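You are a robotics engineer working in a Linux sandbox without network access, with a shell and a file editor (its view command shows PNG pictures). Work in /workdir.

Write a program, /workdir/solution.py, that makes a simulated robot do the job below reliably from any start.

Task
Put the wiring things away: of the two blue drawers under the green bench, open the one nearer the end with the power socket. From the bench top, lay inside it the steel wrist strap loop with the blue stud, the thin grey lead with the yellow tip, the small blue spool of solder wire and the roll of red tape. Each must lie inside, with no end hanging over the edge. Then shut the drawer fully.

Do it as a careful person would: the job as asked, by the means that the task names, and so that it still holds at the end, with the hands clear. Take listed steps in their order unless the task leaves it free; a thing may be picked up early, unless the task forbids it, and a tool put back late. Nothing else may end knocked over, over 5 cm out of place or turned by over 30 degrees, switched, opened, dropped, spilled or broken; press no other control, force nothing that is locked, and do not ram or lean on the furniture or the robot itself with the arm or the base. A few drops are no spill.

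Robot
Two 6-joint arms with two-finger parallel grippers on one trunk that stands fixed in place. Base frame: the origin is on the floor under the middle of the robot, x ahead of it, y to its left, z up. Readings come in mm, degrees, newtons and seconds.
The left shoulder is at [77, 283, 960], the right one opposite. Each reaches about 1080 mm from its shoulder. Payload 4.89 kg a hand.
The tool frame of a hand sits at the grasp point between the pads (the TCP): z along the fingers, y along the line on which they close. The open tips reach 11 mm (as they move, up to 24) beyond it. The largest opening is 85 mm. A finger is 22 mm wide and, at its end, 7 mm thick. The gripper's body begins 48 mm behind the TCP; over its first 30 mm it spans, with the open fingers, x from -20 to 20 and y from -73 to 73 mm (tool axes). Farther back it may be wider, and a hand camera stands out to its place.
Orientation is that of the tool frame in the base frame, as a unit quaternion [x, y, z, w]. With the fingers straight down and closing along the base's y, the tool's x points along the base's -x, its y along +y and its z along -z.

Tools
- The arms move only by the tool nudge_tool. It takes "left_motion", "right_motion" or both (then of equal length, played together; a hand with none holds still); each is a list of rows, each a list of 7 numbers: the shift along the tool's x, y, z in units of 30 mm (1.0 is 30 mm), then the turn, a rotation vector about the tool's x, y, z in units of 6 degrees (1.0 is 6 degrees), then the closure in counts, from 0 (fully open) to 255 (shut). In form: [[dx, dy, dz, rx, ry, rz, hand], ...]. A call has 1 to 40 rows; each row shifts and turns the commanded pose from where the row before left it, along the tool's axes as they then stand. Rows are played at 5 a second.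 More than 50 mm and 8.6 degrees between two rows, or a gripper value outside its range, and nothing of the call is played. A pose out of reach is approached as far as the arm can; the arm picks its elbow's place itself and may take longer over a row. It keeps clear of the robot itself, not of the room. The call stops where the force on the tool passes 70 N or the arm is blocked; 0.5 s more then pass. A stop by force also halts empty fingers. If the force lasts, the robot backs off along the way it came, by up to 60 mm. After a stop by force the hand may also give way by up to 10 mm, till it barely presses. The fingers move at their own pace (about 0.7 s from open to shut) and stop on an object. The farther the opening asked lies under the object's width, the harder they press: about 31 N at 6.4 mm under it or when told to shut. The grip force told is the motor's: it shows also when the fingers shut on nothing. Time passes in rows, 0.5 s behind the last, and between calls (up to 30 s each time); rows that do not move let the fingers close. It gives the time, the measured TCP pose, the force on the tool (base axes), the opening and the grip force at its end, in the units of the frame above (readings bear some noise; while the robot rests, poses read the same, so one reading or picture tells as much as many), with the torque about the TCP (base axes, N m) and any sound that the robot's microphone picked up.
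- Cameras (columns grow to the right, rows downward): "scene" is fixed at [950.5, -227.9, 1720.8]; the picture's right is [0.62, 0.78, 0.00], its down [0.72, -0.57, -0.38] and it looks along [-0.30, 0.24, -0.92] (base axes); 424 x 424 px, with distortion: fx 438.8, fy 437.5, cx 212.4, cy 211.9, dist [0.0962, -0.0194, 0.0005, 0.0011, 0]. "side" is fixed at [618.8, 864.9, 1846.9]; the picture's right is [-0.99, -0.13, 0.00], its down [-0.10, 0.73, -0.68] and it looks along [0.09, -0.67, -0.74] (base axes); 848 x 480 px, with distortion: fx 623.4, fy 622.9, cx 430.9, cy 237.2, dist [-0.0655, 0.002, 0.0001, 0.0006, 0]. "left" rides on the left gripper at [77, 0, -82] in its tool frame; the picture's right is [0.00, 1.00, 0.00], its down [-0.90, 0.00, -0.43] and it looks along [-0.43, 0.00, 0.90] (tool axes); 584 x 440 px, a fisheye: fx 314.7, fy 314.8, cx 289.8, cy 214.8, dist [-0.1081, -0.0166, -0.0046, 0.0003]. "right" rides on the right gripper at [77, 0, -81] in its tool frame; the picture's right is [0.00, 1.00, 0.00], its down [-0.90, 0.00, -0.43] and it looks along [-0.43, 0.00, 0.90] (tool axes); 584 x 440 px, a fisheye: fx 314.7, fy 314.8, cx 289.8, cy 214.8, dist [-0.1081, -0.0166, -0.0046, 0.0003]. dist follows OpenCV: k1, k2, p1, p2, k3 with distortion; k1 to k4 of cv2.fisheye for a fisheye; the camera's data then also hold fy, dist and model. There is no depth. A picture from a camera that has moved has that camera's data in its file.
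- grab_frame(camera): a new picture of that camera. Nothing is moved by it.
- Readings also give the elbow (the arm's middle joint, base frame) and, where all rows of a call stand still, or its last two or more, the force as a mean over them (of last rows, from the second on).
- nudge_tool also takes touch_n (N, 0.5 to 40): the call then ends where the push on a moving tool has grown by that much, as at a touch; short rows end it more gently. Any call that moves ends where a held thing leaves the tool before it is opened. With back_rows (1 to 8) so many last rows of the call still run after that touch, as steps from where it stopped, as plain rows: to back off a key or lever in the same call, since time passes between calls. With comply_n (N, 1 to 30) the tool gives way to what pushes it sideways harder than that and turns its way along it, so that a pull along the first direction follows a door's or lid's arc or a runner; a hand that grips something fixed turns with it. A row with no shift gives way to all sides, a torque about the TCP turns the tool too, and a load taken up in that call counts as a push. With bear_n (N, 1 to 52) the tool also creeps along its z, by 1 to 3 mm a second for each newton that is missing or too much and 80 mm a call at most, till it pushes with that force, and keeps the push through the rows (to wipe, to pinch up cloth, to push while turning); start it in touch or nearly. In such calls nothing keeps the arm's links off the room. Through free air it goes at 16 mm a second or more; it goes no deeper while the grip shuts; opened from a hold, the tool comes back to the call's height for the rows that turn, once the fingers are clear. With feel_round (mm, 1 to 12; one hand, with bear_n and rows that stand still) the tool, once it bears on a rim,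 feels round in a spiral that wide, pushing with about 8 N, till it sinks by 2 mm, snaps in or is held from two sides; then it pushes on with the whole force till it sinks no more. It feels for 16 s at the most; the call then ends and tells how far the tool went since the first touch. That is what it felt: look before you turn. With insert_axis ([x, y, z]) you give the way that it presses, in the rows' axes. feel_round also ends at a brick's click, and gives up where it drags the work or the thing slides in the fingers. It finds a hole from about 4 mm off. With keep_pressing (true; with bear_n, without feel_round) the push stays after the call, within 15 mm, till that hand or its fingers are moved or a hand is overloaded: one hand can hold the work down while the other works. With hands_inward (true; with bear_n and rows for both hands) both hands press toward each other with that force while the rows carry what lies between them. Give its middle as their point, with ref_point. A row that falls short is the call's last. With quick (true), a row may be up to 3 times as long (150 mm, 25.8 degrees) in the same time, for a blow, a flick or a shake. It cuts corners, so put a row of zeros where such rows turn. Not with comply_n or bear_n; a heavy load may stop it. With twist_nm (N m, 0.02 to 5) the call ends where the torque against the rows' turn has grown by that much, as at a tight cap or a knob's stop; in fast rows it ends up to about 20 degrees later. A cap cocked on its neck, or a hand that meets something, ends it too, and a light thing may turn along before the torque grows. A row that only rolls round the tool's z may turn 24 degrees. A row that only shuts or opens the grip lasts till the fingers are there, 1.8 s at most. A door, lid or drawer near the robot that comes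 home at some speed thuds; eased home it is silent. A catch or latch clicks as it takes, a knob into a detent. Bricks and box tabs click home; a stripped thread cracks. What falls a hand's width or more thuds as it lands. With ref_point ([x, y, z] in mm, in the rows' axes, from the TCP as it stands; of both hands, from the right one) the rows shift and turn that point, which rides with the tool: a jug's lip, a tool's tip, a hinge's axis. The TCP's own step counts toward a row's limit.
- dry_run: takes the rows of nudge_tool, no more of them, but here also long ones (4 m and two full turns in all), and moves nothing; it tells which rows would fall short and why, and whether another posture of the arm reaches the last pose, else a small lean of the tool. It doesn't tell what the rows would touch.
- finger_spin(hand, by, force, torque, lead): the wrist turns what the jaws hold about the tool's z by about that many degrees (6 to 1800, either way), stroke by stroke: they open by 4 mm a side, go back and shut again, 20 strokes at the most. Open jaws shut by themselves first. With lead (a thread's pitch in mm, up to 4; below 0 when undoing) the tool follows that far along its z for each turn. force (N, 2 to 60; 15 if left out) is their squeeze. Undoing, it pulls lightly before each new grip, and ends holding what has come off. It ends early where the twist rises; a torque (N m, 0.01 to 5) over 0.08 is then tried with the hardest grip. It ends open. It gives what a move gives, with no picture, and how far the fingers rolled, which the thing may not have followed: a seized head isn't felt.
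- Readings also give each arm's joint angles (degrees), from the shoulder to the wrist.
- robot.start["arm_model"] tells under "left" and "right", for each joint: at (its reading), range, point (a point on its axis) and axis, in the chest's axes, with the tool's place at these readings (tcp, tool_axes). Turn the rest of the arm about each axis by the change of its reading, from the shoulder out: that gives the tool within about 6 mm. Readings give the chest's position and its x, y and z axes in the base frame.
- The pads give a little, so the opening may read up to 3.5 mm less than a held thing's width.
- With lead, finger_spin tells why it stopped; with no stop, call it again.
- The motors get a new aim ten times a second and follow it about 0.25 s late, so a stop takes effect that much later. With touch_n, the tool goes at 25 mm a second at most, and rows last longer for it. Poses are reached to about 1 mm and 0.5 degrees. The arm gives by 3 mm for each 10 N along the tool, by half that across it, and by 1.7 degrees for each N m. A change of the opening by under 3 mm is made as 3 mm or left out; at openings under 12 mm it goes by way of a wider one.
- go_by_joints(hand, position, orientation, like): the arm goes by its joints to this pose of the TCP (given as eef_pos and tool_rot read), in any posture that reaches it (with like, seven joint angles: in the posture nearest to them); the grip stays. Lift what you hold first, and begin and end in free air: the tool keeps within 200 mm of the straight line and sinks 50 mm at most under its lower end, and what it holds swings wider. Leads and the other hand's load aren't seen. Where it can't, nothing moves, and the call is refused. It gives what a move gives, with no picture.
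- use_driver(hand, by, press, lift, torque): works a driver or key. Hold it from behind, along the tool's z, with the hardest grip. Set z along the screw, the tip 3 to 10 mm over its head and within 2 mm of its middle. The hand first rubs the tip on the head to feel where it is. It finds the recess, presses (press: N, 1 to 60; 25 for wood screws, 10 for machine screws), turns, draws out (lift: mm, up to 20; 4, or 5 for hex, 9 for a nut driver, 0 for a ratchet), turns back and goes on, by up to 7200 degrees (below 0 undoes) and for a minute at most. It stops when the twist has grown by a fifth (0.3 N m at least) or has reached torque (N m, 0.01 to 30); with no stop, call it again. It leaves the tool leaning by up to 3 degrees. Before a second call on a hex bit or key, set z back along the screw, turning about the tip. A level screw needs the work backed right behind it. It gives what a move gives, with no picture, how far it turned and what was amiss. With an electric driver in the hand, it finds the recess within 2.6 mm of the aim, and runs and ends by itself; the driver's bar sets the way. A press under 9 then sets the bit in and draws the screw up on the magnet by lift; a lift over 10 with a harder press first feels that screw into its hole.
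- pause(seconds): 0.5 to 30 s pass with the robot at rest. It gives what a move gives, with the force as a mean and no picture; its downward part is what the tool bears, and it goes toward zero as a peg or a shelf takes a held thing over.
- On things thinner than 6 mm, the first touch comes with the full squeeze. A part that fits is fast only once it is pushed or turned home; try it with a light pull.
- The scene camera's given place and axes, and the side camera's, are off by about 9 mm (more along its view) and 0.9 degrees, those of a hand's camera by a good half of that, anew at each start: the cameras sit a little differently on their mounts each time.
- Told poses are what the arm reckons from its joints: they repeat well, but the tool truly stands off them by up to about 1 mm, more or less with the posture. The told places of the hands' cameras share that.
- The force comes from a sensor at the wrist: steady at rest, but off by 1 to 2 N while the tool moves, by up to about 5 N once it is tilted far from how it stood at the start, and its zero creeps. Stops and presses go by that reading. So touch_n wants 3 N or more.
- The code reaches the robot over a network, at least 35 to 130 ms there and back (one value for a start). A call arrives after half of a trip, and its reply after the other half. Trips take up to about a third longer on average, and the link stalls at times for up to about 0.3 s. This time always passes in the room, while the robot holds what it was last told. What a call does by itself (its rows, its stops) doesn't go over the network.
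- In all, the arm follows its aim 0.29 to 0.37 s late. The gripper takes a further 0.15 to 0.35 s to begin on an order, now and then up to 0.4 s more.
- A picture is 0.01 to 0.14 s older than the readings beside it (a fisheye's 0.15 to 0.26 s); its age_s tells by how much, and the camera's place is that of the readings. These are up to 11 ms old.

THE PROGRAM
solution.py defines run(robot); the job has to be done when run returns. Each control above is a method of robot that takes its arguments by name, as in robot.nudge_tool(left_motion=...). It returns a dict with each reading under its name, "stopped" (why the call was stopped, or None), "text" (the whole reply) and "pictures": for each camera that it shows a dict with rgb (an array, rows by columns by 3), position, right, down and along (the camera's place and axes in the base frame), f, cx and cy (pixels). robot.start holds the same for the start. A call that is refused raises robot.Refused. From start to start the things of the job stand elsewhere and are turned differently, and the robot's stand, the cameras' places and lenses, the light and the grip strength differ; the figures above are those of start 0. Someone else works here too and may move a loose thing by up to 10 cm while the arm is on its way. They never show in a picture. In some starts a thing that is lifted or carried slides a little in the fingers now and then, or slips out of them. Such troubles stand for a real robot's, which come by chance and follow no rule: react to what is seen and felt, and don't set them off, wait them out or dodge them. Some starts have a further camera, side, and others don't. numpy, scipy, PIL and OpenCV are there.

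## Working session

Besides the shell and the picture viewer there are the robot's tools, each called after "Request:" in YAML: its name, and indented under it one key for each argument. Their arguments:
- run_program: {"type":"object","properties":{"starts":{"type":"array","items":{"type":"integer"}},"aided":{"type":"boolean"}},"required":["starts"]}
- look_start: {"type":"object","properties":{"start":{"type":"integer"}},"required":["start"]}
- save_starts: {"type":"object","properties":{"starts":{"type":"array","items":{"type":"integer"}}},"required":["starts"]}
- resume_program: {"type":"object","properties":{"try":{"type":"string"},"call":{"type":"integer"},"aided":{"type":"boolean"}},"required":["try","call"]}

Start 0 reads:
time: 0.0
left_eef_pos: [653.1, 357.3, 1081.2]
left_tool_rot: [0.0, 1.0, 0.0, 0.0]
left_ft_force: [0.0, 0.0, 0.0]
left_ft_torque: [0.0, 0.0, 0.0]
left_width: 85.2
left_grip_force: 0.1
left_joint angles: [-7.0, 12.6, 0.0, 85.0, 97.6, 90.0, -7.0]
left_elbow: [152.9, 423.9, 1375.1]
right_eef_pos: [611.4, -139.1, 1085.9]
right_tool_rot: [0.0, 1.0, 0.0, 0.0]
right_ft_force: [0.0, 0.0, 0.0]
right_ft_torque: [0.0, 0.0, 0.0]
right_width: 85.2
right_grip_force: 0.0
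right_joint angles: [14.5, 15.6, 0.0, 80.5, 96.1, 90.0, 14.5]
right_elbow: [168.9, -384.8, 1369.0]
chest position: [0.0, -0.1, 960.1]
chest axes: [[1.0, -0.0002, 0.0], [0.0002, 1.0, 0.0], [0.0, 0.0, 1.0]]
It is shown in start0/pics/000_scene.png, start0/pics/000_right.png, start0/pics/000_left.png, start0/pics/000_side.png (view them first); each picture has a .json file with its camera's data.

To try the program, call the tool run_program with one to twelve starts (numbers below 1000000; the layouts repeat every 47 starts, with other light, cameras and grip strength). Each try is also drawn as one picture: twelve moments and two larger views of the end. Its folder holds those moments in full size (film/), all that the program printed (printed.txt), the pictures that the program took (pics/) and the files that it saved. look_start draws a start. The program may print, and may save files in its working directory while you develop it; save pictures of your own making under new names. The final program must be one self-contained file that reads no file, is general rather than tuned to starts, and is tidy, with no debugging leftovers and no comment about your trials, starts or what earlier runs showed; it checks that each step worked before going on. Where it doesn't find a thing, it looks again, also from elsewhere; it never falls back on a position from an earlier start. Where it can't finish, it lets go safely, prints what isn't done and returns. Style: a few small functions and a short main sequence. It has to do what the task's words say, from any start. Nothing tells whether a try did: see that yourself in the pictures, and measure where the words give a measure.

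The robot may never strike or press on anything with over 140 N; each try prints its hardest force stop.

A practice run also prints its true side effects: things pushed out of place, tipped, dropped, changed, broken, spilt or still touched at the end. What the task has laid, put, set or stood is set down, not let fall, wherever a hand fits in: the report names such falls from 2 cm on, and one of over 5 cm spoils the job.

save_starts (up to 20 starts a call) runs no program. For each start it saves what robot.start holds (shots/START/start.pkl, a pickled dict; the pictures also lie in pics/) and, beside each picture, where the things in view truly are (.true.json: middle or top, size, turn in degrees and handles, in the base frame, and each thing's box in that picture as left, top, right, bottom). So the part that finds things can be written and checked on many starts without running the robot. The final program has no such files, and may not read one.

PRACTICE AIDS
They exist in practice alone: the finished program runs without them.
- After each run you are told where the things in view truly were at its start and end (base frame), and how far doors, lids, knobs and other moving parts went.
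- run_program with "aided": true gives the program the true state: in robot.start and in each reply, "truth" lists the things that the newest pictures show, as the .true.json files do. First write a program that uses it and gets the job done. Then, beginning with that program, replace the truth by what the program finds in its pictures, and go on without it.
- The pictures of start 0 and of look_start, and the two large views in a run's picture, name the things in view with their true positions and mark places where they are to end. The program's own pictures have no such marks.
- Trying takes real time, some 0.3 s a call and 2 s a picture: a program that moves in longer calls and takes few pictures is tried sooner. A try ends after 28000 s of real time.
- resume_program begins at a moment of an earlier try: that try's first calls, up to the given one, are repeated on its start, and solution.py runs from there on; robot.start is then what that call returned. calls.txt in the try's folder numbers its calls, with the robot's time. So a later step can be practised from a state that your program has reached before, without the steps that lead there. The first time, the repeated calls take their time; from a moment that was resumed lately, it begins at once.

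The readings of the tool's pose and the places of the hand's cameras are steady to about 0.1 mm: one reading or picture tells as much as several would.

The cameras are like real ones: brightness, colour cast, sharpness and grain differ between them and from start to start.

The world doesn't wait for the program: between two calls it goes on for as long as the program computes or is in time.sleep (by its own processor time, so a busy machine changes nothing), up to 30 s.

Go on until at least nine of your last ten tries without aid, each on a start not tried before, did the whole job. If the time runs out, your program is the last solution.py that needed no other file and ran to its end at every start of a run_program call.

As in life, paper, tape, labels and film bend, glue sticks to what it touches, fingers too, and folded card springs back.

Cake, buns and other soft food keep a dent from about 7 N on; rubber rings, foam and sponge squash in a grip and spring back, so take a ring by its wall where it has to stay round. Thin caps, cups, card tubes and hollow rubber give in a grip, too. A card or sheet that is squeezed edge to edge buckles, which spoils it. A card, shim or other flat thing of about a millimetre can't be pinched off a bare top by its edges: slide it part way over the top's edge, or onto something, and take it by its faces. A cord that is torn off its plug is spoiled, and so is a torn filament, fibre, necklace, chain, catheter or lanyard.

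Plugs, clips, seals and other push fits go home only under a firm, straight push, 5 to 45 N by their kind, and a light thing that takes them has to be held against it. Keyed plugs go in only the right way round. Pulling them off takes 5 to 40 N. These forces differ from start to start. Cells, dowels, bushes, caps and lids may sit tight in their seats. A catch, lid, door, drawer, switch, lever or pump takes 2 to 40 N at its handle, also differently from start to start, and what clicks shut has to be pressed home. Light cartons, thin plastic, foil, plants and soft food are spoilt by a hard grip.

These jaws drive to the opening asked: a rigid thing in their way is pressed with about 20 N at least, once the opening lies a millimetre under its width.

```bash
cd /workdir; ls -laR . | head -50; cat start0/pics/*.json; nproc; free -g; python3 -V; pip list 2>/dev/null
```

```text
.:
total 16
drwxr-xr-x  4 agent agent 4096 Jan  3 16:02 .
drwxr-xr-x 22 root  root  4096 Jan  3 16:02 ..
drwxr-xr-x  2 agent agent 4096 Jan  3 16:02 pics
drwxr-xr-x  3 agent agent 4096 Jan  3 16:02 start0

./pics:
total 8
drwxr-xr-x 2 agent agent 4096 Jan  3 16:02 .
drwxr-xr-x 4 agent agent 4096 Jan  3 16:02 ..

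./start0:
total 12
drwxr-xr-x 3 agent agent 4096 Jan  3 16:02 .
drwxr-xr-x 4 agent agent 4096 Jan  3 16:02 ..
drwxr-xr-x 2 agent agent 4096 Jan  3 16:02 pics

./start0/pics:
total 1500
drwxr-xr-x 2 agent agent   4096 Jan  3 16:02 .
drwxr-xr-x 3 agent agent   4096 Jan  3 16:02 ..
-rw-r--r-- 1 agent agent    272 Jan  1  1970 000_left.json
-rw-r--r-- 1 agent agent 341356 Jan  1  1970 000_left.png
-rw-r--r-- 1 agent agent    274 Jan  1  1970 000_right.json
-rw-r--r-- 1 agent agent 328450 Jan  1  1970 000_right.png
-rw-r--r-- 1 agent agent    273 Jan  1  1970 000_scene.json
-rw-r--r-- 1 agent agent 245390 Jan  1  1970 000_scene.png
-rw-r--r-- 1 agent agent    271 Jan  1  1970 000_side.json
-rw-r--r-- 1 agent agent 587889 Jan  1  1970 000_side.png
{"position": [576.4, 357.7, 1163.4], "right": [0.0026, 1.0, 0.0002], "down": [0.9027, -0.0025, 0.4303], "along": [0.4303, -0.0009, -0.9027], "f": 314.7, "cx": 289.8, "cy": 214.8, "fy": 314.8, "dist": [-0.1081, -0.0166, -0.0046, 0.0003], "model": "fisheye", "age_s": 0.224}{"position": [534.1, -137.8, 1166.9], "right": [0.0014, 1.0, -0.0001], "down": [0.9024, -0.0013, 0.4309], "along": [0.4309, -0.0007, -0.9024], "f": 314.7, "cx": 289.8, "cy": 214.8, "fy": 314.8, "dist": [-0.1081, -0.0166, -0.0046, 0.0003], "model": "fisheye", "age_s": 0.218}{"position": [950.5, -227.9, 1720.8], "right": [0.6208, 0.784, 0.0], "down": [0.7244, -0.5737, -0.3822], "along": [-0.2996, 0.2373, -0.9241], "f": 438.8, "cx": 212.4, "cy": 211.9, "fy": 437.5, "dist": [0.0962, -0.0194, 0.0005, 0.0011, 0], "model": "radial", "age_s": 0.047}{"position": [618.8, 864.9, 1846.9], "right": [-0.9913, -0.1319, 0.0], "down": [-0.0972, 0.7306, -0.6759], "along": [0.0892, -0.67, -0.737], "f": 623.4, "cx": 430.9, "cy": 237.2, "fy": 622.9, "dist": [-0.0655, 0.002, 0.0001, 0.0006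, 0], "model": "radial", "age_s": 0.052}2
               total        used        free      shared  buff/cache   available
Mem:               3           0           3           0           0           3
Swap:              0           0           0
Python 3.13.15
```

View /workdir/start0/pics/000_scene.png

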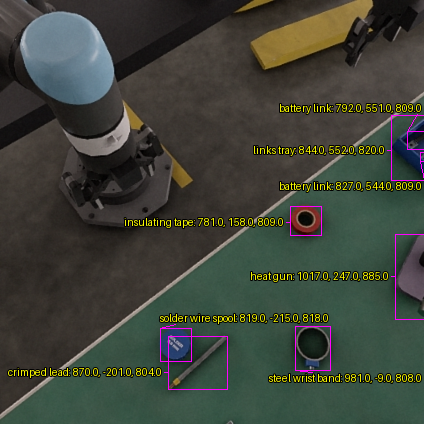

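View /workdir/start0/pics/000_side.png

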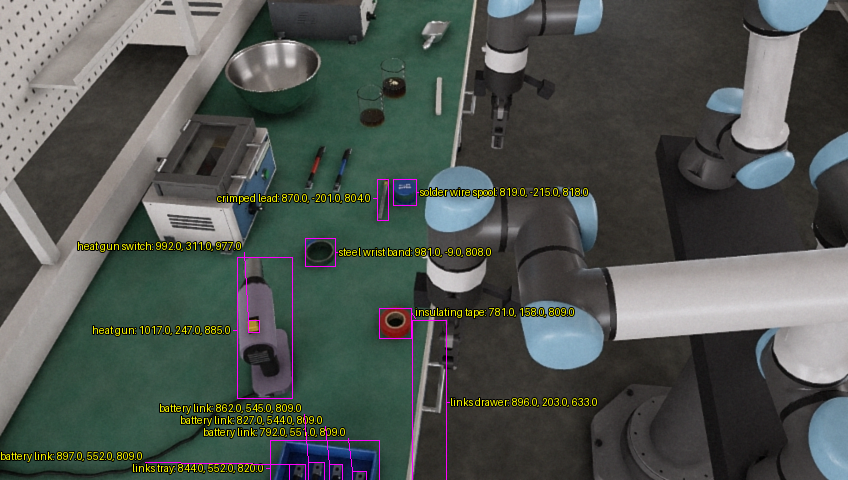

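View /workdir/start0/pics/000_left.png

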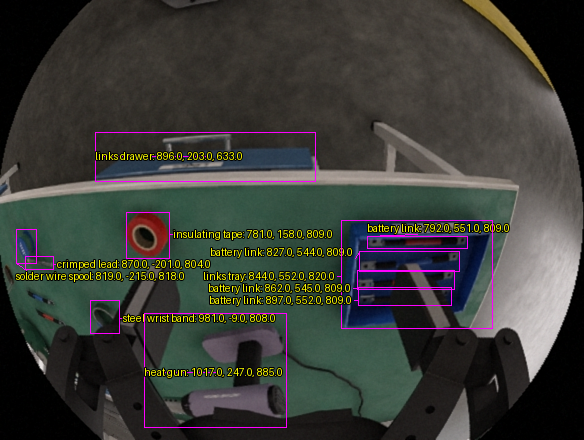

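View /workdir/start0/pics/000_right.png

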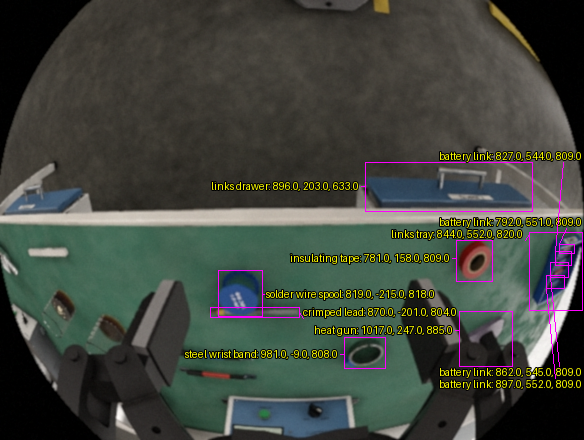

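Request:
save_starts:
  starts: [0,1,2,3,4,5,6,7,8,9,10,11,12,13,14,15,16,17,18,19]

```text
shots/0: start.pkl, pics/000_scene.true.json, pics/000_right.true.json, pics/000_left.true.json, pics/000_side.true.json
shots/1: start.pkl, pics/000_scene.true.json, pics/000_right.true.json, pics/000_left.true.json, pics/000_side.true.json
shots/2: start.pkl, pics/000_scene.true.json, pics/000_right.true.json, pics/000_left.true.json, pics/000_side.true.json
shots/3: start.pkl, pics/000_scene.true.json, pics/000_right.true.json, pics/000_left.true.json, pics/000_side.true.json
shots/4: start.pkl, pics/000_scene.true.json, pics/000_right.true.json, pics/000_left.true.json, pics/000_side.true.json
shots/5: start.pkl, pics/000_scene.true.json, pics/000_right.true.json, pics/000_left.true.json, pics/000_side.true.json
shots/6: start.pkl, pics/000_scene.true.json, pics/000_right.true.json, pics/000_left.true.json, pics/000_side.true.json
shots/7: start.pkl, pics/000_scene.true.json, pics/000_right.true.json, pics/000_left.true.json, pics/000_side.true.json
shots/8: start.pkl, pics/000_scene.true.json, pics/000_right.true.json, pics/000_left.true.json, pics/000_side.true.json
shots/9: start.pkl, pics/000_scene.true.json, pics/000_right.true.json, pics/000_left.true.json, pics/000_side.true.json
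shots/10: start.pkl, pics/000_scene.true.json, pics/000_right.true.json, pics/000_left.true.json, pics/000_side.true.json
shots/11: start.pkl, pics/000_scene.true.json, pics/000_right.true.json, pics/000_left.true.json, pics/000_side.true.json
shots/12: start.pkl, pics/000_scene.true.json, pics/000_right.true.json, pics/000_left.true.json, pics/000_side.true.json
shots/13: start.pkl, pics/000_scene.true.json, pics/000_right.true.json, pics/000_left.true.json, pics/000_side.true.json
shots/14: start.pkl, pics/000_scene.true.json, pics/000_right.true.json, pics/000_left.true.json, pics/000_side.true.json
shots/15: start.pkl, pics/000_scene.true.json, pics/000_right.true.json, pics/000_left.true.json, pics/000_side.true.json
shots/16: start.pkl, pics/000_scene.true.json, pics/000_right.true.json, pics/000_left.true.json, pics/000_side.true.json
shots/17: start.pkl, pics/000_scene.true.json, pics/000_right.true.json, pics/000_left.true.json, pics/000_side.true.json
shots/18: start.pkl, pics/000_scene.true.json, pics/000_right.true.json, pics/000_left.true.json, pics/000_side.true.json
shots/19: start.pkl, pics/000_scene.true.json, pics/000_right.true.json, pics/000_left.true.json, pics/000_side.true.json
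```

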